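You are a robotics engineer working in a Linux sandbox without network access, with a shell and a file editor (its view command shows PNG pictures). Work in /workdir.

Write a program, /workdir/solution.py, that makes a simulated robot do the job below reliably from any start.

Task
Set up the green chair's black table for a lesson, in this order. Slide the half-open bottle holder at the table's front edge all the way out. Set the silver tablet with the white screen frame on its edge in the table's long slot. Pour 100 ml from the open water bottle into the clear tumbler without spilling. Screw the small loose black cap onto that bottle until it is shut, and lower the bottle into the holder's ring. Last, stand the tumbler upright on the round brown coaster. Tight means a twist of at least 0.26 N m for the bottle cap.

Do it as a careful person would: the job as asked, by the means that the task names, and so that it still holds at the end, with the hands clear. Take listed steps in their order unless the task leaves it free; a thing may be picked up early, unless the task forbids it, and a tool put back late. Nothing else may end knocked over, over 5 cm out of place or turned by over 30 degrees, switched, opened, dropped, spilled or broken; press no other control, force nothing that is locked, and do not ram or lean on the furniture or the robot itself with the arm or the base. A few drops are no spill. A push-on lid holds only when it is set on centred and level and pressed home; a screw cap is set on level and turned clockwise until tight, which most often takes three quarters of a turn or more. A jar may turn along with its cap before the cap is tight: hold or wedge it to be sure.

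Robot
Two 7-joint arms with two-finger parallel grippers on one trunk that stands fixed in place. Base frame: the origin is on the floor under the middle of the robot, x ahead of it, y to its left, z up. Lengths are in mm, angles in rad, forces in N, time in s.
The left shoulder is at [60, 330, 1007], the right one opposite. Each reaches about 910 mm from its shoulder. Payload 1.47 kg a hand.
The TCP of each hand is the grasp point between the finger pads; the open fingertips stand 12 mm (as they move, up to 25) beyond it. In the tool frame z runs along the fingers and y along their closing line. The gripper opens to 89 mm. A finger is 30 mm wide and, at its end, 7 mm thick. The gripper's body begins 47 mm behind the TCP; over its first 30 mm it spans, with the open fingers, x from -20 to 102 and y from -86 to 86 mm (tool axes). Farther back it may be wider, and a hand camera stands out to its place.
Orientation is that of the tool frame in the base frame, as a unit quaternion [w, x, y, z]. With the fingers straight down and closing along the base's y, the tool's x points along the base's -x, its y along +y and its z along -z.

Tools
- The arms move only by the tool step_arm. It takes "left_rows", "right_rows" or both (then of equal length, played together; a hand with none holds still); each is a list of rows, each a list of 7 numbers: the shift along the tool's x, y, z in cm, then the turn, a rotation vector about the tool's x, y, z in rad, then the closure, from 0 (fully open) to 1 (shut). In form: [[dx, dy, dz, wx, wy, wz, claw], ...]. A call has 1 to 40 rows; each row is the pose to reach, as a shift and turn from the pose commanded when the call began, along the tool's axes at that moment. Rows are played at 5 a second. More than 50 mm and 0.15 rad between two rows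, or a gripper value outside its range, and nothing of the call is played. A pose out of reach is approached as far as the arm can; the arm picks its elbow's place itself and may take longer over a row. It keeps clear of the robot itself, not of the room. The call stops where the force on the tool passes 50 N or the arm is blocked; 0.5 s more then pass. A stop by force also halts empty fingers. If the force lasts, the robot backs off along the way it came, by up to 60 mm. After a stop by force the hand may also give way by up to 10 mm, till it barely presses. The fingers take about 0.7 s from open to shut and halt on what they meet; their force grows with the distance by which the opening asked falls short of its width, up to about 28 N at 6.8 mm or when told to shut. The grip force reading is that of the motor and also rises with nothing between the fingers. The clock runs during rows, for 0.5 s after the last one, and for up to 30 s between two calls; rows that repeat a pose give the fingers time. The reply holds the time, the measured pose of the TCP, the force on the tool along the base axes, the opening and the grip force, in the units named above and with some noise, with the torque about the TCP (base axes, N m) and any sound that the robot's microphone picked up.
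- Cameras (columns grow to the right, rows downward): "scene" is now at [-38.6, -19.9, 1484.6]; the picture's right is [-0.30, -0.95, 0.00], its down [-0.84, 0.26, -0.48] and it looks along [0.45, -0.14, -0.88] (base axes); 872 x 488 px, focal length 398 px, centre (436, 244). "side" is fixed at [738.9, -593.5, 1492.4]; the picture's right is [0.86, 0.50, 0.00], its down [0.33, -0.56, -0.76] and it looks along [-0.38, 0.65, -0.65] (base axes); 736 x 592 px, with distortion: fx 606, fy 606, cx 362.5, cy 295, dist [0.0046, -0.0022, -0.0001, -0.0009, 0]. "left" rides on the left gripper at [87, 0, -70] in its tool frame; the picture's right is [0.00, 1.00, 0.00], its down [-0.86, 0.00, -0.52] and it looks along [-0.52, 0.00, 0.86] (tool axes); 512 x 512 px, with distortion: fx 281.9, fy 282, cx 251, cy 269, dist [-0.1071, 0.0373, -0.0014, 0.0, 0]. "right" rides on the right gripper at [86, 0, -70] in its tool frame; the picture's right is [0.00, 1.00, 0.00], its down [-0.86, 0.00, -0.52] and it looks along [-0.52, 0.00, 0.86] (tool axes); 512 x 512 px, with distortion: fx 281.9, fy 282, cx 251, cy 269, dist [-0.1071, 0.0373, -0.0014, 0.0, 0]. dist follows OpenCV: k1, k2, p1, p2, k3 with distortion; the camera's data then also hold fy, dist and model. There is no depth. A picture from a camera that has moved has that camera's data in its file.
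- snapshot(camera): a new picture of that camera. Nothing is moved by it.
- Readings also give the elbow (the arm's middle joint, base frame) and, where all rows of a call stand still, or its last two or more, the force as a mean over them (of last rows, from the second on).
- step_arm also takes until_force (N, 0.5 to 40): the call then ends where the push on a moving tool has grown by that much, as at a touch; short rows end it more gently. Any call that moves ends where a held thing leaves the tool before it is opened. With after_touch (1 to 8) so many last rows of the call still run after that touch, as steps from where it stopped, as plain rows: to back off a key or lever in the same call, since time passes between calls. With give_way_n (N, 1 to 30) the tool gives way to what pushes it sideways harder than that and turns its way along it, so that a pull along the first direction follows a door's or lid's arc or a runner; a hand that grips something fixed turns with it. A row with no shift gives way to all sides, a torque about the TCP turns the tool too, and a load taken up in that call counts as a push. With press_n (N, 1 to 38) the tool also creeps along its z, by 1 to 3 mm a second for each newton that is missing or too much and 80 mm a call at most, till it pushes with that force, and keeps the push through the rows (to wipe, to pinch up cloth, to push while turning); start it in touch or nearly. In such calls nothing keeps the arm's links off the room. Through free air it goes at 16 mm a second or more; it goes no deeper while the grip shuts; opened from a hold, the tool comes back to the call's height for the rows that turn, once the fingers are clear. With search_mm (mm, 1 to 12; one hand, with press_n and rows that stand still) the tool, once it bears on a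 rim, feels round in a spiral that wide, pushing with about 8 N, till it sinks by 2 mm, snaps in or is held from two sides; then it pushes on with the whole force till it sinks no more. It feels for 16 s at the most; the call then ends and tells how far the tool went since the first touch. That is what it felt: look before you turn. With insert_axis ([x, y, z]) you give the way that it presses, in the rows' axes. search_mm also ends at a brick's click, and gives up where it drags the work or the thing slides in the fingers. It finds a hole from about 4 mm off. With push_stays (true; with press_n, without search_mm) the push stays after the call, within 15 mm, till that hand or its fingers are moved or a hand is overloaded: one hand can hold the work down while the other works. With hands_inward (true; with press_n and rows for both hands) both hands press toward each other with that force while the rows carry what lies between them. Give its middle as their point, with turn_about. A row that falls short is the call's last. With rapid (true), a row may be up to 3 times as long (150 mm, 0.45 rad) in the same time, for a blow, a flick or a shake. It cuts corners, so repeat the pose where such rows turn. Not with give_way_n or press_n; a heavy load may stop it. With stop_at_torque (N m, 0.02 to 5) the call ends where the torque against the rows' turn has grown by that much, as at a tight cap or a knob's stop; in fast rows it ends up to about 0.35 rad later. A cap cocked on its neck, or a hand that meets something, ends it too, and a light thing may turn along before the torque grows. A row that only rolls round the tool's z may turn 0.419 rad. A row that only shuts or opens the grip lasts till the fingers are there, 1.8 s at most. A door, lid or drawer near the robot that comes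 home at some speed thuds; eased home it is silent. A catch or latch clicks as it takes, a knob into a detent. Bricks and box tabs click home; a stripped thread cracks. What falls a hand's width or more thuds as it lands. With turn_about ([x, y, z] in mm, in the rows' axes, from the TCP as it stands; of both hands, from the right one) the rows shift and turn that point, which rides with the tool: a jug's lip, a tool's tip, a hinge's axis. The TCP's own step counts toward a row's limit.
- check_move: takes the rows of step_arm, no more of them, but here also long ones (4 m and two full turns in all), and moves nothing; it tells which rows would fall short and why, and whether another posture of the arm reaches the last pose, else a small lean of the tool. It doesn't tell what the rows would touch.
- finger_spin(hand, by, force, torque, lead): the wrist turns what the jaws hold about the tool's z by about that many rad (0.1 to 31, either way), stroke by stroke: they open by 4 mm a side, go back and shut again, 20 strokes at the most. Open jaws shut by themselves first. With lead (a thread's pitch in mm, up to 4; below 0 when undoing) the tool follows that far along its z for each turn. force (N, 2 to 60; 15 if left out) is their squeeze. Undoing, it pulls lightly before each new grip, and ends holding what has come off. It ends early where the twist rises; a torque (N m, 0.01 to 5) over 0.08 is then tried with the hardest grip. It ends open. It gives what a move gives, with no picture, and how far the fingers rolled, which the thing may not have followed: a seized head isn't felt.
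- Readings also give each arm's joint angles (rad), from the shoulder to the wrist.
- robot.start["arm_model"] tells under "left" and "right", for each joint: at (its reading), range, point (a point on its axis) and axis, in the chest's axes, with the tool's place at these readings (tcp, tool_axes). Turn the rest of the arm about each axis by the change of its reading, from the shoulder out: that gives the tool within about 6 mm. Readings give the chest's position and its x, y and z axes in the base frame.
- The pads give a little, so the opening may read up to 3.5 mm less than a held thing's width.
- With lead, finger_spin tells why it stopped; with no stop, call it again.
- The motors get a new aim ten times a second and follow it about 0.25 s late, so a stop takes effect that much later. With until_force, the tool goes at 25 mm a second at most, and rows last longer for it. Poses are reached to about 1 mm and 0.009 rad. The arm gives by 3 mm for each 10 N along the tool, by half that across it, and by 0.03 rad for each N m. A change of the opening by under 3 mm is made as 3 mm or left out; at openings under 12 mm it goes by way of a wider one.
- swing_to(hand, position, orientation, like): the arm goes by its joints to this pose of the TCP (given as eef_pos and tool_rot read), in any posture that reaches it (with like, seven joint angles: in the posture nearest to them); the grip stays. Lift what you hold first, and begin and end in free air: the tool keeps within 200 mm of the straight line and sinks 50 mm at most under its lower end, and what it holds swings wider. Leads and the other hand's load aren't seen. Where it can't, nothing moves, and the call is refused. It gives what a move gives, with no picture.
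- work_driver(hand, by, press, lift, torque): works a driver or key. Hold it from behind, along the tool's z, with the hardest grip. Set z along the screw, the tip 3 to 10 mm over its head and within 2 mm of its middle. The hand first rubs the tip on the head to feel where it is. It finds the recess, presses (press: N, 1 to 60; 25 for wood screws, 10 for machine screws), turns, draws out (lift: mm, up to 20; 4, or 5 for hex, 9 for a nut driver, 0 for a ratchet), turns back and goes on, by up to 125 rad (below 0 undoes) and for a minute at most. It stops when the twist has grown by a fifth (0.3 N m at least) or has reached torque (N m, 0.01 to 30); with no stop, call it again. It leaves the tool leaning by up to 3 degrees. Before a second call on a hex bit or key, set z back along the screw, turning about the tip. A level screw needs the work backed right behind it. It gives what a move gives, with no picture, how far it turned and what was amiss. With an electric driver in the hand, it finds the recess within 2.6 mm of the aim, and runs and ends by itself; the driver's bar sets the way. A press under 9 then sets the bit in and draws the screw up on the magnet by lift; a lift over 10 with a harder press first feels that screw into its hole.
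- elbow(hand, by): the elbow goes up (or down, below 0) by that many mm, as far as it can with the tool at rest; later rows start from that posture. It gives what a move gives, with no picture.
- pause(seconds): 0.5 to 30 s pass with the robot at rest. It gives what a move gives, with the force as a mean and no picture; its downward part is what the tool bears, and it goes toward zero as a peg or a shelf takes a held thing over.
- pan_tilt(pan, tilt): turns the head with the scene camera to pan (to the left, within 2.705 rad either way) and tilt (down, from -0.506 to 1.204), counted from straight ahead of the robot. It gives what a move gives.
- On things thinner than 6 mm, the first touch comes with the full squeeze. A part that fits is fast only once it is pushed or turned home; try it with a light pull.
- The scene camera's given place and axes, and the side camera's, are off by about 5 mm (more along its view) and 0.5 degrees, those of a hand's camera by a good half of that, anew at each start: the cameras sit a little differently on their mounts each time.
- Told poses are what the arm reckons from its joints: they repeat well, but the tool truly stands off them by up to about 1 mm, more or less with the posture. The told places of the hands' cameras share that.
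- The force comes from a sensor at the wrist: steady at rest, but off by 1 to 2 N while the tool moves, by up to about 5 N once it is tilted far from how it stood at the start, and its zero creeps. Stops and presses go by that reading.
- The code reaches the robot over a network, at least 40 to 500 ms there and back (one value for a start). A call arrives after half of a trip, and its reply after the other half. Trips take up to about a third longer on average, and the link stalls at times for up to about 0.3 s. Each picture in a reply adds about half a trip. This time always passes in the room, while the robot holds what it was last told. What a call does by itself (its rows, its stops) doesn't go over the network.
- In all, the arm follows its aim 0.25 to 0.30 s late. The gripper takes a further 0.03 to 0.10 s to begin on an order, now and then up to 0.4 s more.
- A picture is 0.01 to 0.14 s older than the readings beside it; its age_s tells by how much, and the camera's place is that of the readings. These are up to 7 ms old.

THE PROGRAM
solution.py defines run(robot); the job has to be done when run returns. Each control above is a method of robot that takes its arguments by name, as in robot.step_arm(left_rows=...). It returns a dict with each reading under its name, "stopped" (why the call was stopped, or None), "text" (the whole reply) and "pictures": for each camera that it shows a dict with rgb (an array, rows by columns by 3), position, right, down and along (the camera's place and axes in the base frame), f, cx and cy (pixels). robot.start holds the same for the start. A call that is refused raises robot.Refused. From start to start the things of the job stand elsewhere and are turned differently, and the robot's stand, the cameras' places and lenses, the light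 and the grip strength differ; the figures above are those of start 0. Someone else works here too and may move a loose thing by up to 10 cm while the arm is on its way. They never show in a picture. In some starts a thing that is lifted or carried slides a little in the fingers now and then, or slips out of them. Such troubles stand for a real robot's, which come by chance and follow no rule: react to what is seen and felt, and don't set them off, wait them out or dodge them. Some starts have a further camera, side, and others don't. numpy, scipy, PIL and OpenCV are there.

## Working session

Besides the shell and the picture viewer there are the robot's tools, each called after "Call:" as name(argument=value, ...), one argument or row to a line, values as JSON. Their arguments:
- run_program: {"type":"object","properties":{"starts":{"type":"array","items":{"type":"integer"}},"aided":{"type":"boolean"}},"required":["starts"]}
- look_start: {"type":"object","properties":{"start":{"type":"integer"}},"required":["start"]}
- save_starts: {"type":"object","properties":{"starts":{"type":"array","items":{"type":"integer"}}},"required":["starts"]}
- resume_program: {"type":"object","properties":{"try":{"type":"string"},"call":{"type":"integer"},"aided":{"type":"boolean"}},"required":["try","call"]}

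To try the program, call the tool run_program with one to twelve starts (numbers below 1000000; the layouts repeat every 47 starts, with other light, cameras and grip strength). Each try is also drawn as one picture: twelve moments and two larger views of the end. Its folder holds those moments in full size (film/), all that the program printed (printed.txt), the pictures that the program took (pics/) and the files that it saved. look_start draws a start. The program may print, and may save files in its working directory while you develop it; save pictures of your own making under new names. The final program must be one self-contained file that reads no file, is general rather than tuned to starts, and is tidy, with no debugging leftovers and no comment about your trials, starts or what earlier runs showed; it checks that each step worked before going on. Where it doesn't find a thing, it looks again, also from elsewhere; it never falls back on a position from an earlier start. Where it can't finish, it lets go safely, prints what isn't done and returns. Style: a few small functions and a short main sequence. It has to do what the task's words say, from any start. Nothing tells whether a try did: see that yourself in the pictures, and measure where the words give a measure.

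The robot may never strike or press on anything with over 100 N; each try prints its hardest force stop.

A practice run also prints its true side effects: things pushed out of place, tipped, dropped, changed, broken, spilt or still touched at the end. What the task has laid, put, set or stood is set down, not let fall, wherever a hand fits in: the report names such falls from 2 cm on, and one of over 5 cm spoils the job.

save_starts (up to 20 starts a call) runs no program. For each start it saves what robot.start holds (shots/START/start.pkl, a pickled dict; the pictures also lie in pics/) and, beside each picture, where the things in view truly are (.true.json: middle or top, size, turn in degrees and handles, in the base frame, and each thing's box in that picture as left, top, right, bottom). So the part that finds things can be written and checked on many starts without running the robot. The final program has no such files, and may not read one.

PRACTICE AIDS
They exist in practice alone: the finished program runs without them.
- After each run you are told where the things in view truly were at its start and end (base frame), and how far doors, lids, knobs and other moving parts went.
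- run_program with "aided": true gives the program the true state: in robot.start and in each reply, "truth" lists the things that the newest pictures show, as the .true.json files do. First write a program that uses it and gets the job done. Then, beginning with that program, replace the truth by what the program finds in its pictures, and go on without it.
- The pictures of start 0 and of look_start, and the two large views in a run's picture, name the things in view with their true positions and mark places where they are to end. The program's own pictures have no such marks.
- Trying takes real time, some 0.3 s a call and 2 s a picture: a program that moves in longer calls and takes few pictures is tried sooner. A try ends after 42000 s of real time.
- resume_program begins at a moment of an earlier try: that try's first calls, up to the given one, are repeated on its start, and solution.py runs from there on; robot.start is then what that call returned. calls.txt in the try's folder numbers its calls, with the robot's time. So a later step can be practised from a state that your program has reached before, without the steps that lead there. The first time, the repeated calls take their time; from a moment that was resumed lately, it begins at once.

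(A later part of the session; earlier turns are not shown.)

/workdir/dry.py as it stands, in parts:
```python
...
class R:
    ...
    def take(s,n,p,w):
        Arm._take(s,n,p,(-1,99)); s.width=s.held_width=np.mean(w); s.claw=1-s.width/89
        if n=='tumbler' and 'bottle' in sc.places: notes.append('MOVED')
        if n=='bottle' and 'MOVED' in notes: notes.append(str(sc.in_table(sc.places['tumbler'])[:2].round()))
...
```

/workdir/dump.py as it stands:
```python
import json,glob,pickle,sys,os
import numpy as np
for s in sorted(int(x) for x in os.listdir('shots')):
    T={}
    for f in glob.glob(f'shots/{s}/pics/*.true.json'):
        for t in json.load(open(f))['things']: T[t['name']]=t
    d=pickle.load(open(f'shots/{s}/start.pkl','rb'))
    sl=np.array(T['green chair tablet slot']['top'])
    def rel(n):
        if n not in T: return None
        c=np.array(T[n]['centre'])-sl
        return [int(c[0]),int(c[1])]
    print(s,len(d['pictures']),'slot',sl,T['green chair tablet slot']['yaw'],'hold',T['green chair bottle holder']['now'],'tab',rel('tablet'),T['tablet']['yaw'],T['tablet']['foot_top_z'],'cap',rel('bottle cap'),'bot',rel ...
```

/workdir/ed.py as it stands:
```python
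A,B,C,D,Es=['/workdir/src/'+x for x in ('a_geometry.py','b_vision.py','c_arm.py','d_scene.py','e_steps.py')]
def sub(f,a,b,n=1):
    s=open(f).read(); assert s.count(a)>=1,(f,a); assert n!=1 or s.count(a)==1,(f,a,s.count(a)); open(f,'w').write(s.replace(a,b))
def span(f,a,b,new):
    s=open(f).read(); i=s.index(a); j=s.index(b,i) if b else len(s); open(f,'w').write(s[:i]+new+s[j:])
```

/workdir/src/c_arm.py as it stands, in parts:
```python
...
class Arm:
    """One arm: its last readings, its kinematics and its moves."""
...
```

```bash
cd /workdir; cat src/c_arm.py src/d_scene.py
```

```text
# ---------------------------------------------------------------- arms

class Arm:
    """One arm: its last readings, its kinematics and its moves."""

    def __init__(self, robot, name):
        self.robot, self.name = robot, name
        self.claw, self.way_out = 0., np.zeros(3)
        self.load = self.bulk = self.origin = self.held_width = None
        model, chest = robot.start['arm_model'][name], np.array(robot.start['chest position'])
        self.zero, (self.lowest, self.highest) = np.array(model['at']), np.array(model['range']).T
        self.pivots, self.hinges = np.array(model['point']) + chest, np.array(model['axis'])
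        self.tool = np.array(model['tcp']) + chest, np.array(model['tool_axes']).T
        self.sense = self.hinges[0][2]  # the odd joints of the two arms count opposite ways
        self.home = np.array([330, -480 * self.sense, HIGH + 40]), hand_axes(60 * self.sense, 90)
        self.note(robot.start)

    def note(self, reply):
        self.position, quaternion, self.joints, self.width, self.force = (
            np.array(reply[f'{self.name}_{key}']) for key in ('eef_pos', 'tool_rot', 'joint angles', 'width', 'ft_force'))
        self.axes = Rotation.from_quat(np.roll(quaternion, -1)).as_matrix()
        self.pose = self.position, self.axes

    def call(self, control, **arguments):
        reply = getattr(self.robot, control)(**arguments)
        self.note(reply)
        return reply

    def forward(self, joints):
        """The tool's pose at these joint angles, and a point on each joint's axis with that axis."""
        axes, shift, pivots, hinges = np.eye(3), np.zeros(3), [], []
        for pivot, hinge, angle in zip(self.pivots, self.hinges, joints - self.zero):
            pivots.append(axes @ pivot + shift)
            hinges.append(axes @ hinge)
            axes = axes @ cv2.Rodrigues(hinge * angle)[0]
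            shift = pivots[-1] - axes @ pivot
        return axes @ self.tool[0] + shift, axes @ self.tool[1], np.array(pivots), np.array(hinges)

    def forearm(self, joints):
        """Points along the middle of the wrist and the bent forearm."""
        *_, pivots, hinges = self.forward(joints)
        bend = np.array([[0, 0], [0, 55], [60, 68], [120, 58], [180, 25], [240, 0]])
        return pivots[5] - bend * [self.sense, 1] @ hinges[4:6]

    def inverse(self, pose, joints):
        """Joint angles for a pose, with the elbow up, the wrist not flipped and no joint at its limit, or None."""
        for step in range(70):
            position, axes, pivots, hinges = self.forward(joints)
            error = np.r_[(pose[0] - position) / 300, cv2.Rodrigues(pose[1] @ axes.T)[0].ravel()]
            if step > 12 and np.linalg.norm(error) < .005:
                return joints
            jacobian = np.c_[np.cross(hinges, position - pivots) / 300, hinges].T
            solver = jacobian.T @ np.linalg.inv(jacobian @ jacobian.T + 1e-3 * np.eye(6))
            wish = -.2 * joints * (np.arange(7) == 2) * (step < 40)
            change = solver @ (error - jacobian @ wish) + wish
            joints = np.clip(joints + change / max(1, abs(change).max() / .3), self.lowest + [.1, .1, .1, .5, .1, 1.9, .1],
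                             self.highest - .1)
        return None

    def postures(self, poses):
        """Joint angles with which the arm can go through the poses, or None. With a load it keeps its posture."""
        reach = poses[0][0] - 250 * poses[0][1][:, 2] - self.pivots[1]
        seeds = [[self.sense * np.arctan2(reach[1], reach[0]), .2, 0, 1.6, wrist, 1.3, roll]
                 for wrist, roll in itertools.product((0, 1.5, -1.5), (-1.7, 1.7))]
        best, most = None, 0
        for seed in [self.joints] if self.load else seeds:
            track = [np.array(seed)]
            for pose in poses:
                if track[-1] is not None:
                    track.append(self.inverse(pose, track[-1]))
            if track[-1] is not None:
                room = np.minimum(track[1:] - self.lowest, self.highest - track[1:]).min() + .1 * track[1][5]
                if room > most:
                    best, most = track[1:], room
        return best

    def follow(self, poses, **options):
        """Goes through the poses at five a second. Returns why the arm stopped early, or None."""
        for first in range(0, len(poses), 40):
            rows = [[*(position - self.position) @ self.axes / 10, *np.radians(turn_of(self.axes.T @ axes)), self.claw]
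                    for position, axes in poses[first:first + 40]]
            stopped = self.call('step_arm', **{f'{self.name}_rows': np.array(rows).tolist()}, **options)['stopped']
            if stopped:
                return stopped
        return None

    def move(self, position, axes=None, speed=130, slack=8):
        """Goes straight to a pose, easing in and out."""
        axes = self.axes if axes is None else axes
        for _ in range(2):  # an arm that was pressing on something needs a second go
            count = int(np.ceil(5 * distance(self.pose, (position, axes)) / speed)) + 1
            parts = np.sin(np.arange(1, count + 1) / count * np.pi / 2) ** 2
            stopped = self.follow(between(self.pose, (position, axes), parts))
            require(not stopped, f'the {self.name} arm was stopped: {stopped}')
            if np.linalg.norm(position - self.position) < 3:
                return
        require(np.linalg.norm(position - self.position) < slack, f'the {self.name} arm fell short')

    def feel(self, shift, force, speed=15):
        """Shifts slowly until the push on the hand has grown by the force. Returns whether it did."""
        count = int(np.ceil(5 * np.linalg.norm(shift) / speed))
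        poses = between(self.pose, (self.position + shift, self.axes), np.arange(1, count + 1) / count)
        return bool(self.follow(poses, until_force=force))

    def grip(self, opening):
        self.claw = float(np.clip(1 - opening / 89, 0, 1))
        if abs(self.width - opening) > 1:
            self.follow([self.pose] * 2)

    def spin(self, angle, **options):
        """Turns what the fingers hold by so many radians. Returns why they stopped early, or None."""
        stopped = self.call('finger_spin', hand=self.name, by=angle, **options)['stopped']
        self.claw = float(np.clip(1 - self.width / 89, 0, 1))
        return stopped

    def withdraw(self):
        """Backs away from the last thing touched and rises above the table."""
        if self.way_out.any():
            self.move(self.position + self.way_out, speed=70)
        self.way_out = np.zeros(3)
        if self.position[2] < HIGH - 40:
            self.move(spot(self.position, HIGH), slack=40)

    def swing(self, poses):
        """Goes by the joints to the first pose, in a posture that suits them all."""
        track = self.postures(poses)
        require(track, f'the {self.name} arm has no posture for the move')
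        self.call('swing_to', hand=self.name, position=poses[0][0].tolist(), like=track[0].tolist(),
                  orientation=np.roll(Rotation.from_matrix(poses[0][1]).as_quat(), 1).tolist())

    def travel(self, poses):
        """Takes the empty hand over the table to above the first pose."""
        poses = [(spot(poses[0][0], max(HIGH, poses[0][0][2])), poses[0][1]), *poses]
        self.withdraw()
        try:
            self.swing(poses)
        except self.robot.Refused:  # the posture changes too much for one swing
            self.swing([self.home])
            self.swing(poses)

    def park(self):
        if np.linalg.norm(self.position - self.home[0]) > 20:
            self.travel([self.home])

    def take(self, name, place, widths, opening=0):
        """Shuts the fingers on a thing and notes its bulk in the tool frame."""
        self.grip(opening)
        if not widths[0] < self.width < widths[1]:
            self.grip(89)
            raise Failure(f'the {name} is not between the fingers')
        rims = [circle(radius, z, 20)[0] for radius, height in BULK.get(name, [(1, 0)]) for z in (TOP, TOP + height)]
        self.load, self.origin, self.held_width = name, self.pose, self.width
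        self.bulk = (np.vstack(rims) + spot(place, 0) - self.position) @ self.axes

    def holds(self):
        return self.load is not None and abs(self.width - self.held_width) < 5 and self.width > 89 * (1 - self.claw) + 1.5

    def check_hold(self):
        require(self.holds(), f'the {self.load} slipped out')

    def check_aloft(self):
        """Dips the load towards the table, which it meets only if it has slid down in the fingers."""
        self.check_hold()
        position, height = self.position, cloud([self.pose], self.bulk)[:, 2].min() - TOP
        require(not self.feel((13 - height) * UP, 2.5, 20), f'the {self.load} has slid down')
        self.move(position)
        self.check_hold()

    def lift(self, height):
        self.move(self.position + height * UP, speed=30)
        self.check_aloft()

    def bear(self, pose):
        """Moves the load slowly and in short legs, and halts if it drags or no longer hangs on the hand."""
        count = int(distance(self.pose, pose) / 10) + 1
        poses = between(self.pose, pose, np.arange(count + 1) / count)
        for first in range(-7, count + 1, 8):
            before = self.force[2]
            stopped = self.follow(poses[max(first, 0):first + 8], until_force=3)
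            self.check_hold()
            require(not stopped and self.force[2] < before + 1.6, f'the {self.load} drags')

    def lower_into(self, seat, axes, depth, offsets, force):
        """Lowers the load into a recess that deep, trying to the sides if it meets the rim."""
        for offset in offsets:
            self.move(seat + offset + (depth + 12) * UP, axes, speed=60)
            self.feel(-(depth + 16) * UP, force, 10 + depth / 6)
            self.check_hold()
            if self.position[2] < seat[2] + depth / 2:
                return
            self.move(self.position + 12 * UP, speed=40)
        raise Failure(f'the {self.load} does not go in')

    def release(self, opening=89):
        self.load = None
        self.grip(opening)


# ---------------------------------------------------------------- what the robot knows of the scene

class Scene:
    """The two arms, the cameras' mounts and the last seen place of each thing."""

    def __init__(self, robot):
        self.robot, self.left, self.right = robot, Arm(robot, 'left'), Arm(robot, 'right')
        self.mounts = {camera: np.zeros(8) for camera in ('left', 'right', 'scene')}
        self.places = {}
        self.cramped = False  # whether a hand has found no room
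        self.tablet_edge = None  # once the tablet stands in the slot: the middle of its top, in the table's frame
        self.dry_wall = None  # how the tumbler's wall looked before the pour
        self.poured, self.tilt = 0., 42.  # the ml in the tumbler; up to this angle the bottle lets no more out

    def look(self, *cameras):
        return [View(camera, self.robot.snapshot(camera=camera)['pictures'][camera], self.mounts[camera])
                for camera in cameras]

    def on_table(self, x, y, height=0):
        table = self.places['table']
        return spot(table, TOP) + yaw(table[2]) @ [x, y, height]

    def in_table(self, place):
        table = self.places['table']
        return (spot(place, 0) - spot(table, 0)) @ yaw(table[2])

    def heading(self, azimuth):
        return heading(self.places['table'][2] + azimuth)

    def hand_axes(self, azimuth, pitch, roll=0):
        return hand_axes(self.places['table'][2] + azimuth, pitch, roll)

    def overlook(self, arm, stand, target, azimuth):
        """Puts a hand high over the table, as near to the stand as it easily gets, pointing at the target."""
        position = self.on_table(*stand, HIGH + 20 - TOP)
        reach = position[:2] - arm.pivots[1][:2]
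        position[:2] -= reach * max(0, 1 - 500 / np.linalg.norm(reach))
        towards = self.on_table(*target) - position
        lean = np.cross(-UP, towards) / np.linalg.norm(towards)
        arm.travel([(position, turn(np.degrees(lean)) @ self.hand_axes(azimuth, 90))])
        arm.grip(89)

    def tour(self, shift=0):
        """Four views of the table from the left hand."""
        if self.right.load is None:
            self.right.park()
        views = []
        for stand, azimuth in (((110, 150), 170), ((170, 90), -90), ((220, 170), 0), ((150, 230), 80)):
            self.overlook(self.left, np.add(stand, shift), (190, 140), azimuth)
            views += self.look('left')
        return views

    def recognise(self, name, views, centre, span, least):
        """Notes the place of a thing if the views show it within the span."""
        if name in BRIGHT_OUTSIDE:
            turns = np.arange(-45, 46, 3.) if span > 30 else self.places[name][2] + np.arange(-6., 7, 1.5)
            place, score = search(views, SHAPES[name], centre, span, 4 if span > 30 else 2, turns)
            if score > least:
                self.places[name] = refine(views, {name: place})[0][name][:3]
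        else:
            place, score = search(views, SHAPES[name], centre, span, 1.5)
            if score > least:
                self.places[name] = search(views, SHAPES[name], place, 5, .6)[0]
        return score > least

    def confirm(self, name, views):
        """Whether the views show a thing about where it was rather than elsewhere; its place is brought up to date."""
        place, square = self.places[name], name in BRIGHT_OUTSIDE
        best, score = search(views, SHAPES[name], place, 120, 3 if square else 1.5, [place[2]])
        least = np.clip(score - .15, .25, 1 if square else .37) if apart(best, place) > 15 else .25
        return self.recognise(name, views, place, 12, least)

    def track_table(self, views):
        """The chair swivels and rolls easily, so its table is measured again and again."""
        require(self.recognise('table', views, self.places['table'], 30, .25), 'the table is not to be seen')

    def find(self, name, views=()):
        """Looks for a thing all over the table: in the views given, then from more and more sides."""
        for shift in (None, 0, (60, -70), (-40, 70)):
            views = views if shift is None else self.tour(shift)
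            if views and self.recognise(name, views, self.on_table(175, 65), 330, .4):
                return
        raise Failure(f'the {name} is not to be seen')

    def watch(self, name):
        """A view of a thing's place from the left hand above it. The table's place is brought up to date."""
        x, y, _ = self.in_table(self.places[name])
        self.overlook(self.left, (x - 20, max(y + 60, 150)), (x, y), 80)
        views = self.look('left')
        self.track_table(views + self.look('scene'))
        return views

    def locate(self, *names):
        """Brings the places of these things up to date, and leaves the left hand watching the first."""
        for name in names[::-1]:
            if not self.confirm(name, self.watch(name)):
                self.find(name)
                self.confirm(name, self.watch(name))

    def obstacles(self, ignore):
        """Upright cylinders (x, y, radius, top) that hold all that stands on the table."""
        cylinders = [(*self.places[name][:2], radius, TOP + height) for name in BULK
                     if name in self.places and name not in ignore for radius, height in BULK[name]]
        if self.tablet_edge is not None:
            x, y, height = self.tablet_edge
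            cylinders += [(*self.on_table(x * part, y + along)[:2], 10, TOP + height * part)
                          for part in (.4, .7, 1) for along in np.linspace(-100, 100, 11)]
        return np.array(cylinders).reshape(-1, 4)

    def clearance(self, points, ignore=()):
        """The least gap between these points and the things on the table."""
        x, y, z = points.T
        middle_x, middle_y, radius, top = self.obstacles(ignore).T[:, :, None]
        return np.maximum(np.hypot(x - middle_x, y - middle_y) - radius, z - top).min(initial=100)

    def choose(self, arm, options, roomy=22):
        """Of (gap, poses, ...) in order of liking: the first that is roomy, or else the roomiest, that is within reach,
        keeps the hands apart and the forearm off the things."""
        other = self.right if arm is self.left else self.left
        hand = KDTree(cloud([other.pose], hand_points(other.width)))
        for gap, poses, *rest in sorted(options, key=lambda option: -min(option[0], roomy)):
            way = [(spot(poses[0][0], HIGH), poses[0][1]), *poses]
            if gap > 0 and hand.query(cloud(way, hand_points(60)))[0].min() > 25:
                track = arm.postures(between(arm.pose, poses[0], (.3, .6)) + poses if arm.load else way)
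                if track and self.clearance(np.vstack([*map(arm.forearm, track[-len(poses):])]), [arm.load]) > 48:
                    return poses, *rest
        self.cramped = True
        raise Failure(f'the {arm.name} hand finds no room')

    def approach(self, arm, name, poses, cameras):
        """Goes through the poses, which end at a thing, making sure on the way that it has not been moved."""
        planned = self.places[name]
        for position, axes in poses:
            require(self.confirm(name, self.look(*cameras)), f'the {name} is no longer where it was')
            shift = spot(self.places[name] - planned, 0)
            arm.move(position + shift, axes, speed=110 if position is poses[0][0] else 50)
            arm.way_out = poses[0][0] + shift - arm.position

    def carry(self, arm, position, axes):
        """Carries the load to a pose: low, and round the things in the way rather than over them."""
        def gap(poses):
            return self.clearance(cloud(poses, np.vstack([hand_points(arm.width), arm.bulk])), [arm.load])

        least = min(8, gap([arm.pose, (position, axes)]) - 2)
        across = np.cross(UP, position - arm.position) / (apart(position, arm.position) + 1e-6)
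        for rise, aside in itertools.product(range(0, 201, 20), (0, 40, -40, 80, -80, 130, -130)):
            z = max(arm.position[2], position[2]) + rise
            first, (middle, turned), last = between((spot(arm.position, z), arm.axes), (spot(position, z), axes), (0, .5, 1))
            detour = middle + aside * across, turned
            way, (x, y, _) = between(first, detour) + between(detour, last), self.in_table(detour[0])
            if gap(way) > least and (not aside or 40 < x < 335 and -165 < y < 295 and arm.postures(way[::3])):
                break
        for pose in (first, detour if aside else last, last, (position, axes)):
            if distance(arm.pose, pose) > 4:
                arm.bear(pose)

    def put_back(self, arm):
        """Opens the hand; a load that rests on nothing is first taken back to where it came from."""
        if arm.holds() and not arm.feel(-6 * UP, 2.5, 8):
            arm.move(arm.position + 6 * UP, arm.origin[1], speed=70)
            self.carry(arm, arm.origin[0] + 24 * UP, arm.origin[1])
            arm.feel(-34 * UP, 2.5)
        if arm.load in self.places:
            self.places[arm.load] = self.places[arm.load] + spot(arm.position - arm.origin[0], 0)
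        arm.release()
        arm.way_out = -60 * arm.axes[:, 2]

    def let_go(self):
        """Empties both hands and takes them clear."""
        for arm in (self.left, self.right):
            for action in (self.put_back, self.put_back, Arm.park):
                try:
                    if arm.load is not None or action is Arm.park:
                        action(arm)
                except (Failure, self.robot.Refused) as trouble:
                    print(f'Could not clear the {arm.name} hand: {trouble}.')
```

```bash
cd /workdir; cat dev_tail.py build.py dry.py last.sh
```

```text
# ================= DEV ONLY =================
import pickle, json, traceback, time, sys
np.set_printoptions(suppress=True, linewidth=200, precision=1)
CFG = __CFG__
def log(*a):
    with open('log.txt', 'a') as f: print(*a, file=f)
NM = {'shut bottle': 'water bottle', 'bottle': 'water bottle', 'cap': 'bottle cap', 'tumbler': 'tumbler', 'coaster': 'coaster', 'tablet': 'tablet', 'table': 'green chair tablet slot', 'ring': 'green chair bottle holder ring'}
class Spy:
    def __init__(s, robot):
        s.r = robot; s.Refused = robot.Refused; s.start = dict(robot.start); s.n = CFG.get('n', 0); s.T = {}; s.pics = []; s.calls = []
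        if 'arm_model' not in s.start:
            s.start.update(robot.pause(seconds=.5)); s.n += 1
            s.start['arm_model'] = pickle.load(open(CFG['state'], 'rb'))['model']
    def __getattr__(s, name):
        def f(**kw):
            t0 = time.time()
            try: r = getattr(s.r, name)(**kw)
            except s.Refused as e: log(f'#{s.n} REFUSED {name}', str(e)[:200]); s.n += 1; raise
            s.n += 1; s.calls.append(dict(n=s.n, name=name, kw=kw, t0=t0, t1=time.time(), cpu=time.process_time(), **{k: v for k, v in r.items() if k not in ('pictures', 'truth', 'arm_model')}))
            for t in r.get('truth', []):
                o = s.T.get(t['name']); s.T[t['name']] = t; c = lambda t: np.array(t.get('centre', t.get('top')), float)
                if o and 'chair' not in t['name'] and 'button' not in t['name'] and np.linalg.norm(c(t) - c(o)) > 8: log(f"  TRUE #{s.n} {t['name']} moved", c(t) - c(o), 'to', c(t))
            if name == 'snapshot':
                s.pics.append((s.n, kw['camera'], dict(s.T))); return r
            h = kw.get('hand') or ('left' if 'left_rows' in kw else 'right'); who = sys._getframe(2).f_code.co_name; fr = sys._getframe(2)
            while fr.f_code.co_name in ('follow', 'call'): fr = fr.f_back
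            if fr.f_code.co_name in ('tip', 'settled_level') and not r['stopped']: return r
            o = {k: v for k, v in kw.items() if k in ('until_force', 'press_n', 'search_mm', 'by')}
            extra = [l for l in r['text'].split('\n') if not l.startswith(('left_', 'right_', 'chest', 'head', 'time', 'stopped', 'truth'))] if 'search_mm' in kw or name == 'finger_spin' else ''
            log(f"#{s.n} {r['time']:.0f}s {fr.f_back.f_code.co_name}/{fr.f_code.co_name} {h[0]}", r[h + '_eef_pos'], 'F', r[h + '_ft_force'], 'w', r[h + '_width'], 'q' + str(np.array(r[h + '_joint angles'])).replace('  ', ' ').replace('. ', ' '), o or '', extra, (r['stopped'] or '').split('the force on the tool changed by as much')[0][:170])
            return r
        return f
_rec = Scene.recognise
_search = search
def search(*a, **k):
    r = _search(*a, **k); search.scores.append(r[1])
    who = sys._getframe(1).f_code.co_name
    if who in ('serve_tumbler',) or who == 'tumbler_wall' and r[1] < .45 or who == 'check_tablet_stands' and r[1] > .45: log('  search', who, r[0], round(r[1], 2))
    return r
def recognise(s, name, views, centre, span, least):
    search.scores = []; ok = _rec(s, name, views, centre, span, least); t = s.robot.T.get(NM[name]); e = ''
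    if t and ok: e = s.places[name][:2] - np.array(t.get('centre', t.get('top')))[:2]
    log(f'  see {name} {"".join(v.camera[0] for v in views)} span {span} score {search.scores[0]:.2f}/{least:.2f} {"ok" if ok else "NO"}', s.places.get(name), 'err', e, *(() if ok and len(e) and abs(e).max() < 5 else ('true', t and t.get('centre', t.get('top'))))); return ok
search.scores = []
Scene.recognise = recognise
_water = water_in
def water_in(gain, *a):
    v = _water(gain, *a); st = np.median(gain[8:] - gain[:-8], 1); L = {**sys._getframe(2).f_locals, **sys._getframe(1).f_locals}
    if v != 0 or a[1]: log(f"  water {v and round(v, 1)} at {L.get('angle', 0):.1f} steps {st[:108].max():.0f}@{WALL_HEIGHTS[4 + st[:108].argmax()]:.0f} {st[100:].min():.0f} #{L['scene'].robot.n} bounds {a[0]:.0f} {a[1]:.0f} free {_water(gain, 0, 300)}")
    return v
_choose = Scene.choose
def choose(s, arm, options, *a):
    t = time.time(); r = _choose(s, arm, options, *a); i = [k for k, o in enumerate(options) if o[1] is r[0]][0]
    log(f'  choose {sys._getframe(1).f_code.co_name} option {i}/{len(options)} gap {options[i][0]:.0f} ({time.time() - t:.1f}s)'); return r
Scene.choose = choose
def print(*a, file=None, _p=print):
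    if file: _p(*a, file=file)
    else:
        _p(*a); log('PRINT', *a); e = sys.exc_info()[1]
        if e is not None and not isinstance(e, Failure): log(traceback.format_exc())
def run(robot):
    spy = Spy(robot); scene = Scene(spy); first = 0
    if 'state' in CFG:
        st = pickle.load(open(CFG['state'], 'rb')); first = st['index']; scene.__dict__.update(st['scene'])
        for h in ('left', 'right'): getattr(scene, h).__dict__.update(st[h]); getattr(scene, h).note(spy.start)
    try:
        for index, (title, step) in enumerate(STEPS):
            if index < first or index > CFG.get('last', 9) or CFG.get('skip'): continue
            log(f'== step {index} {title} at call {spy.n}')
            pickle.dump(dict(index=index, n=spy.n, model=spy.start['arm_model'], scene={k: v for k, v in scene.__dict__.items() if k not in ('robot', 'left', 'right')},
                             **{h: {k: v for k, v in getattr(scene, h).__dict__.items() if k != 'robot'} for h in ('left', 'right')}), open(f'state{index}.pkl', 'wb'))
            if CFG.get('once'):
                step(scene)
            elif not attempt(scene, title, step): print('Not done', title); break
        if 'after' in CFG: exec(open(CFG['after']).read(), dict(globals(), scene=scene, spy=spy))
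    except Exception:
        log(traceback.format_exc()); print('EXC', traceback.format_exc().split('\n')[-2])
    pickle.dump(dict(pics=spy.pics, mounts=scene.mounts, calls=spy.calls), open('pics.pkl', 'wb'))
# build.py final | dev [key=value ...]   (state=runs/X/stateN.pkl resumes; last=N; once=1; after=file)
import sys,glob,pickle,os
src=''.join(open(f).read() for f in sorted(glob.glob('/workdir/src/*.py')))
open('/workdir/prog.py','w').write(src)
if sys.argv[1]=='dev':
    cfg={k:(int(v) if v.isdigit() else os.path.abspath(v)) for k,v in (a.split('=') for a in sys.argv[2:])}
    if 'state' in cfg and 'n' not in cfg: cfg['n']=pickle.load(open(cfg['state'],'rb'))['n']; print('resume at call',cfg['n'])
    src+=open('/workdir/dev_tail.py').read().replace('__CFG__',repr(cfg))
open('/workdir/solution.py','w').write(src); compile(src,'s','exec')
# kinematic dry run of the planners over all known layouts
import sys,re,subprocess,pickle,traceback,numpy as np,prog
from prog import *
from multiprocessing import Pool
np.set_printoptions(suppress=True,precision=1)
start=pickle.load(open('shots/0/start.pkl','rb'))
def layouts():
    L=[]
    for l in subprocess.run(['python','dump.py'],capture_output=True,text=True).stdout.split('\n'):
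        if not l: continue
        g=lambda k:[float(x) for x in re.findall(r'-?\d+\.?\d*',l.split(k+' [')[1].split(']')[0])]
        L.append(dict(n=l.split()[0],slot=g('slot')[:2],bottle=g('bot'),tumbler=g('tum'),coaster=g('coa'),cap=[155,235],tablet=[137,-85]))
    return L
class R:
    class Refused(Exception): pass
    start=start
    def pause(s,seconds): pass
def one(L):
    notes=[]; cur=['']
    def call(s,control,**a):
        if control=='swing_to':
            s.joints=np.array(a['like']); s.position=np.array(a['position']); s.axes=Rotation.from_quat(np.roll(a['orientation'],-1)).as_matrix()
        elif control=='step_arm':
            rows=a[s.name+'_rows']; p0,A0=s.position,s.axes
            for r in rows[3::4]+rows[-1:]:
                pose=(p0+A0@np.array(r[:3])*10,A0@cv2.Rodrigues(np.array(r[3:6]))[0]); j=s.inverse(pose,s.joints)
                if j is None:
                    f=sys._getframe(2); w=[]
                    while f.f_code.co_name!='one': w.append(f.f_code.co_name); f=f.f_back
                    notes.append('reach:'+s.name[0]+':'+('tablet' if w[-1]=='stand_tablet' and s.position[2]<900 and s.axes[2,0]>.9 else '/'.join(w[::-1])))
                else: s.joints=j
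            s.position,s.axes=pose; s.width=89*(1-rows[-1][6])
        s.pose=s.position,s.axes; return dict(stopped='torque asked' if control=='finger_spin' else None)
    Arm.call=call
    def feel(s,shift,force,speed=15):
        s.follow([(s.position+shift*(1-min(10/np.linalg.norm(shift),.25)),s.axes)]); return force!=6 or speed!=25
    Arm.feel=feel
    if not hasattr(Arm,'_take'): Arm._take=Arm.take; Scene._choose=Scene.choose
    def take(s,n,p,w):
        Arm._take(s,n,p,(-1,99)); s.width=s.held_width=np.mean(w); s.claw=1-s.width/89
        if n=='tumbler' and 'bottle' in sc.places: notes.append('MOVED')
        if n=='bottle' and 'MOVED' in notes: notes.append(str(sc.in_table(sc.places['tumbler'])[:2].round()))
    Arm.take=take
    def choose(s,arm,options,*a):
        r=Scene._choose(s,arm,options,*a); i=[k for k,o in enumerate(options) if o[1] is r[0]][0]; w=sys._getframe(1).f_code.co_name
        if options[i][0]<9 or i and w in ('plan_pour','watch_tumbler','take_tumbler','stand_tablet','take_cap'): notes.append(f'{w[:9]}#{i}:{options[i][0]:.0f}')
        return r
    Scene.choose=choose
    Scene.look=lambda s,*c:[None]; Scene.confirm=lambda s,*a:True; Scene.track_table=lambda s,v:None; Scene.recognise=lambda s,*a:True
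    prog.ring_position=lambda s:-75; prog.search=lambda v,sh,c,*a:(c,.9); prog.near_wall=lambda *a:0
    prog.check_tablet_stands=lambda s,y:setattr(s,'tablet_edge',(0,y,124.6))
    w=iter([0]*12+[None,50,50,80,80,100,100]); prog.water_in=lambda *g:next(w)
    prog.require=lambda c,m: c or (_ for _ in ()).throw(Failure(m)) if 'posture' in m else None
    sc=Scene(R()); sc.places['table']=np.array([*L['slot'],1.3])
    for k in ('bottle','tumbler','coaster','cap','tablet'): sc.places[k]=spot(sc.on_table(*L[k]),0)
    sc.left.park(); sc.right.park(); sc.tour()
    for t,step in STEPS[1:]:
        for k in range(3):
            try: step(sc); break
            except Failure as e: notes.append(f"{'FAIL' if k==2 else 'miss'} {step.__name__}/{traceback.extract_tb(e.__traceback__)[-2].name}"); sc.let_go()
        else: break
    return f"{L['n']} {L['slot']} b{L['bottle']} t{L['tumbler']} c{L['coaster']} ".replace('.0','').replace(', ',',')+' '.join(dict.fromkeys(notes))
if __name__=='__main__':
    L=layouts()
    if len(sys.argv)>1:
        rng=np.random.default_rng(int(sys.argv[1]))
        for l in L: l['slot']=[float(rng.choice([315,365,415,465])),float(rng.choice([-135,-85,-35]))]
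    with Pool(4) as p:
        for r in p.imap(one,L): print(r)
d=$(ls -d /workdir/runs/* | tail -1); echo $d; cut -c1-${1:-230} $d/log.txt
```

```bash
cd /workdir; python - <<'E'
from ed import *
f='dry.py'
sub(f,"def take(s,n,p,w):\n        Arm._take(s,n,p,(-1,99)); s.width=s.held_width=np.mean(w); s.claw=1-s.width/89","def take(s,n,p,w,o=0):\n        Arm._take(s,n,p,(-1,99)); s.width=s.held_width=np.mean(w); s.claw=1-s.width/89")
sub(f,"return force!=6 or speed!=25","return (force!=6 or speed!=25) and speed!=20")
sub(f,"[None,50,50,80,80,100,100]","[None,50,50,80,80,100,100,100,100]")
E
python build.py dev; OMP_NUM_THREADS=1 timeout 550 python dry.py 2>&1 | grep -v 'The tumbler holds' | cut -c1-220 | tail -45
```

```text
0 [315,-85] b[174,131] t[290,228] c[338,2] reach:r:tablet take_cap#9:16 take_tumb#2:100
1 [314,-135] b[165,150] t[335,72] c[325,-145] reach:r:tablet
2 [415,-135] b[180,137] t[290,180] c[289,-84] plan_pour#4:18 take_cap#10:26 take_tumb#2:100
3 [365,-85] b[185,152] t[306,290] c[319,-60] plan_pour#4:18 take_cap#3:11
4 [365,-135] b[190,157] t[324,116] c[301,-119] 
5 [365,-135] b[169,113] t[280,107] c[248,-102] lift_bott#0:7 take_tumb#2:100
6 [414,-85] b[193,122] t[329,132] c[256,-98] plan_pour#2:13
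7 [365,-85] b[180,127] t[267,251] c[276,-117] plan_pour#8:13 take_cap#23:20 take_tumb#2:100
8 [364,-135] b[195,125] t[71,210] c[275,-100] take_tumb#7:21 MOVED [304. 240.] plan_pour#4:18 take_cap#7:19
9 [415,-85] b[193,151] t[321,136] c[320,-157] plan_pour#2:13
10 [314,-85] b[166,129] t[326,88] c[260,-66] reach:r:tablet
11 [315,-135] b[172,128] t[324,287] c[282,-73] reach:r:tablet plan_pour#4:18
12 [365,-135] b[221,136] t[327,293] c[325,-24] plan_pour#4:18
13 [314,-85] b[166,134] t[274,80] c[317,-134] reach:r:tablet miss pour/choose take_tumb#2:15 MOVED [320. 219.]
14 [365,-85] b[164,90] t[280,253] c[279,50] plan_pour#8:13 take_cap#7:15 take_tumb#2:100
15 [364,-85] b[200,99] t[75,148] c[273,-157] take_tumb#31:17 MOVED [304. 210.] plan_pour#4:18 take_cap#9:16
16 [315,-35] b[170,101] t[267,104] c[245,-73] reach:r:tablet lift_bott#0:6 take_tumb#2:100
17 [364,-135] b[159,129] t[273,153] c[293,-59] take_cap#8:20 take_tumb#2:100
18 [364,-35] b[151,145] t[259,262] c[235,-15] plan_pour#8:13 take_cap#23:16 take_tumb#2:100
19 [364,-135] b[167,75] t[322,98] c[328,-107] 
20 [365,-35] b[162,71] t[313,87] c[235,-68] 
21 [415,-135] b[190,127] t[305,299] c[276,2] plan_pour#2:13 take_cap#3:17 take_tumb#2:100
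22 [365,-135] b[153,75] t[270,269] c[292,-130] take_cap#14:11 take_tumb#2:100
23 [415,-85] b[210,91] t[310,278] c[253,-33] plan_pour#2:13 take_cap#5:20
24 [465,-85] b[173,154] t[306,166] c[272,-14] plan_pour#13:10 take_tumb#2:100
25 [364,-85] b[160,124] t[279,78] c[284,-136] miss pour/choose take_tumb#4:34 MOVED [305. 199.] plan_pour#4:18 take_cap#9:16
26 [365,-35] b[212,157] t[270,284] c[321,-134] plan_pour#8:13 take_cap#5:14 take_tumb#2:100
27 [364,-85] b[151,139] t[339,93] c[272,-69] 
28 [315,-85] b[161,141] t[328,206] c[252,-65] reach:r:tablet
29 [365,-85] b[146,166] t[320,210] c[302,1] plan_pour#4:18
30 [365,-85] b[206,150] t[276,281] c[326,-42] plan_pour#8:13 take_cap#5:14 take_tumb#2:100
31 [365,-135] b[192,124] t[326,298] c[228,-40] plan_pour#4:18
32 [365,-135] b[150,117] t[290,179] c[298,-91] take_cap#10:27 take_tumb#2:100
33 [414,-85] b[174,78] t[293,153] c[326,-143] plan_pour#4:18 take_cap#8:25 take_tumb#2:100
34 [365,-85] b[169,133] t[297,215] c[309,-85] plan_pour#4:18 take_cap#9:16 take_tumb#2:100
35 [314,-85] b[149,117] t[265,123] c[296,-9] reach:r:tablet take_cap#6:22 take_tumb#2:100
36 [364,-85] b[159,125] t[294,33] c[320,-147] 
37 [365,-135] b[145,98] t[330,290] c[269,-86] plan_pour#4:18
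38 [364,-135] b[146,124] t[330,127] c[285,-158] 
39 [414,-85] b[165,90] t[266,147] c[318,-1] take_cap#8:26 take_tumb#2:100
```

```bash
cd /workdir; cat exp/tipout.py; python build.py dev
```

```text
# after the whole job: take the tumbler again and empty it (report gives the ml)
arm=scene.right; t=scene.places['tumbler']; axes=scene.hand_axes(60,20)
poses=[(spot(t,TOP+70)-b*axes[:,2],axes) for b in (120,0)]
arm.travel(poses); arm.grip(89); arm.move(*poses[0]); arm.move(*poses[1],speed=50); arm.grip(0); arm.move(arm.position+120*UP)
arm.move(arm.position,arm.axes@yaw(75)); arm.move(arm.position,arm.axes@yaw(75)); arm.call('pause',seconds=6)
```

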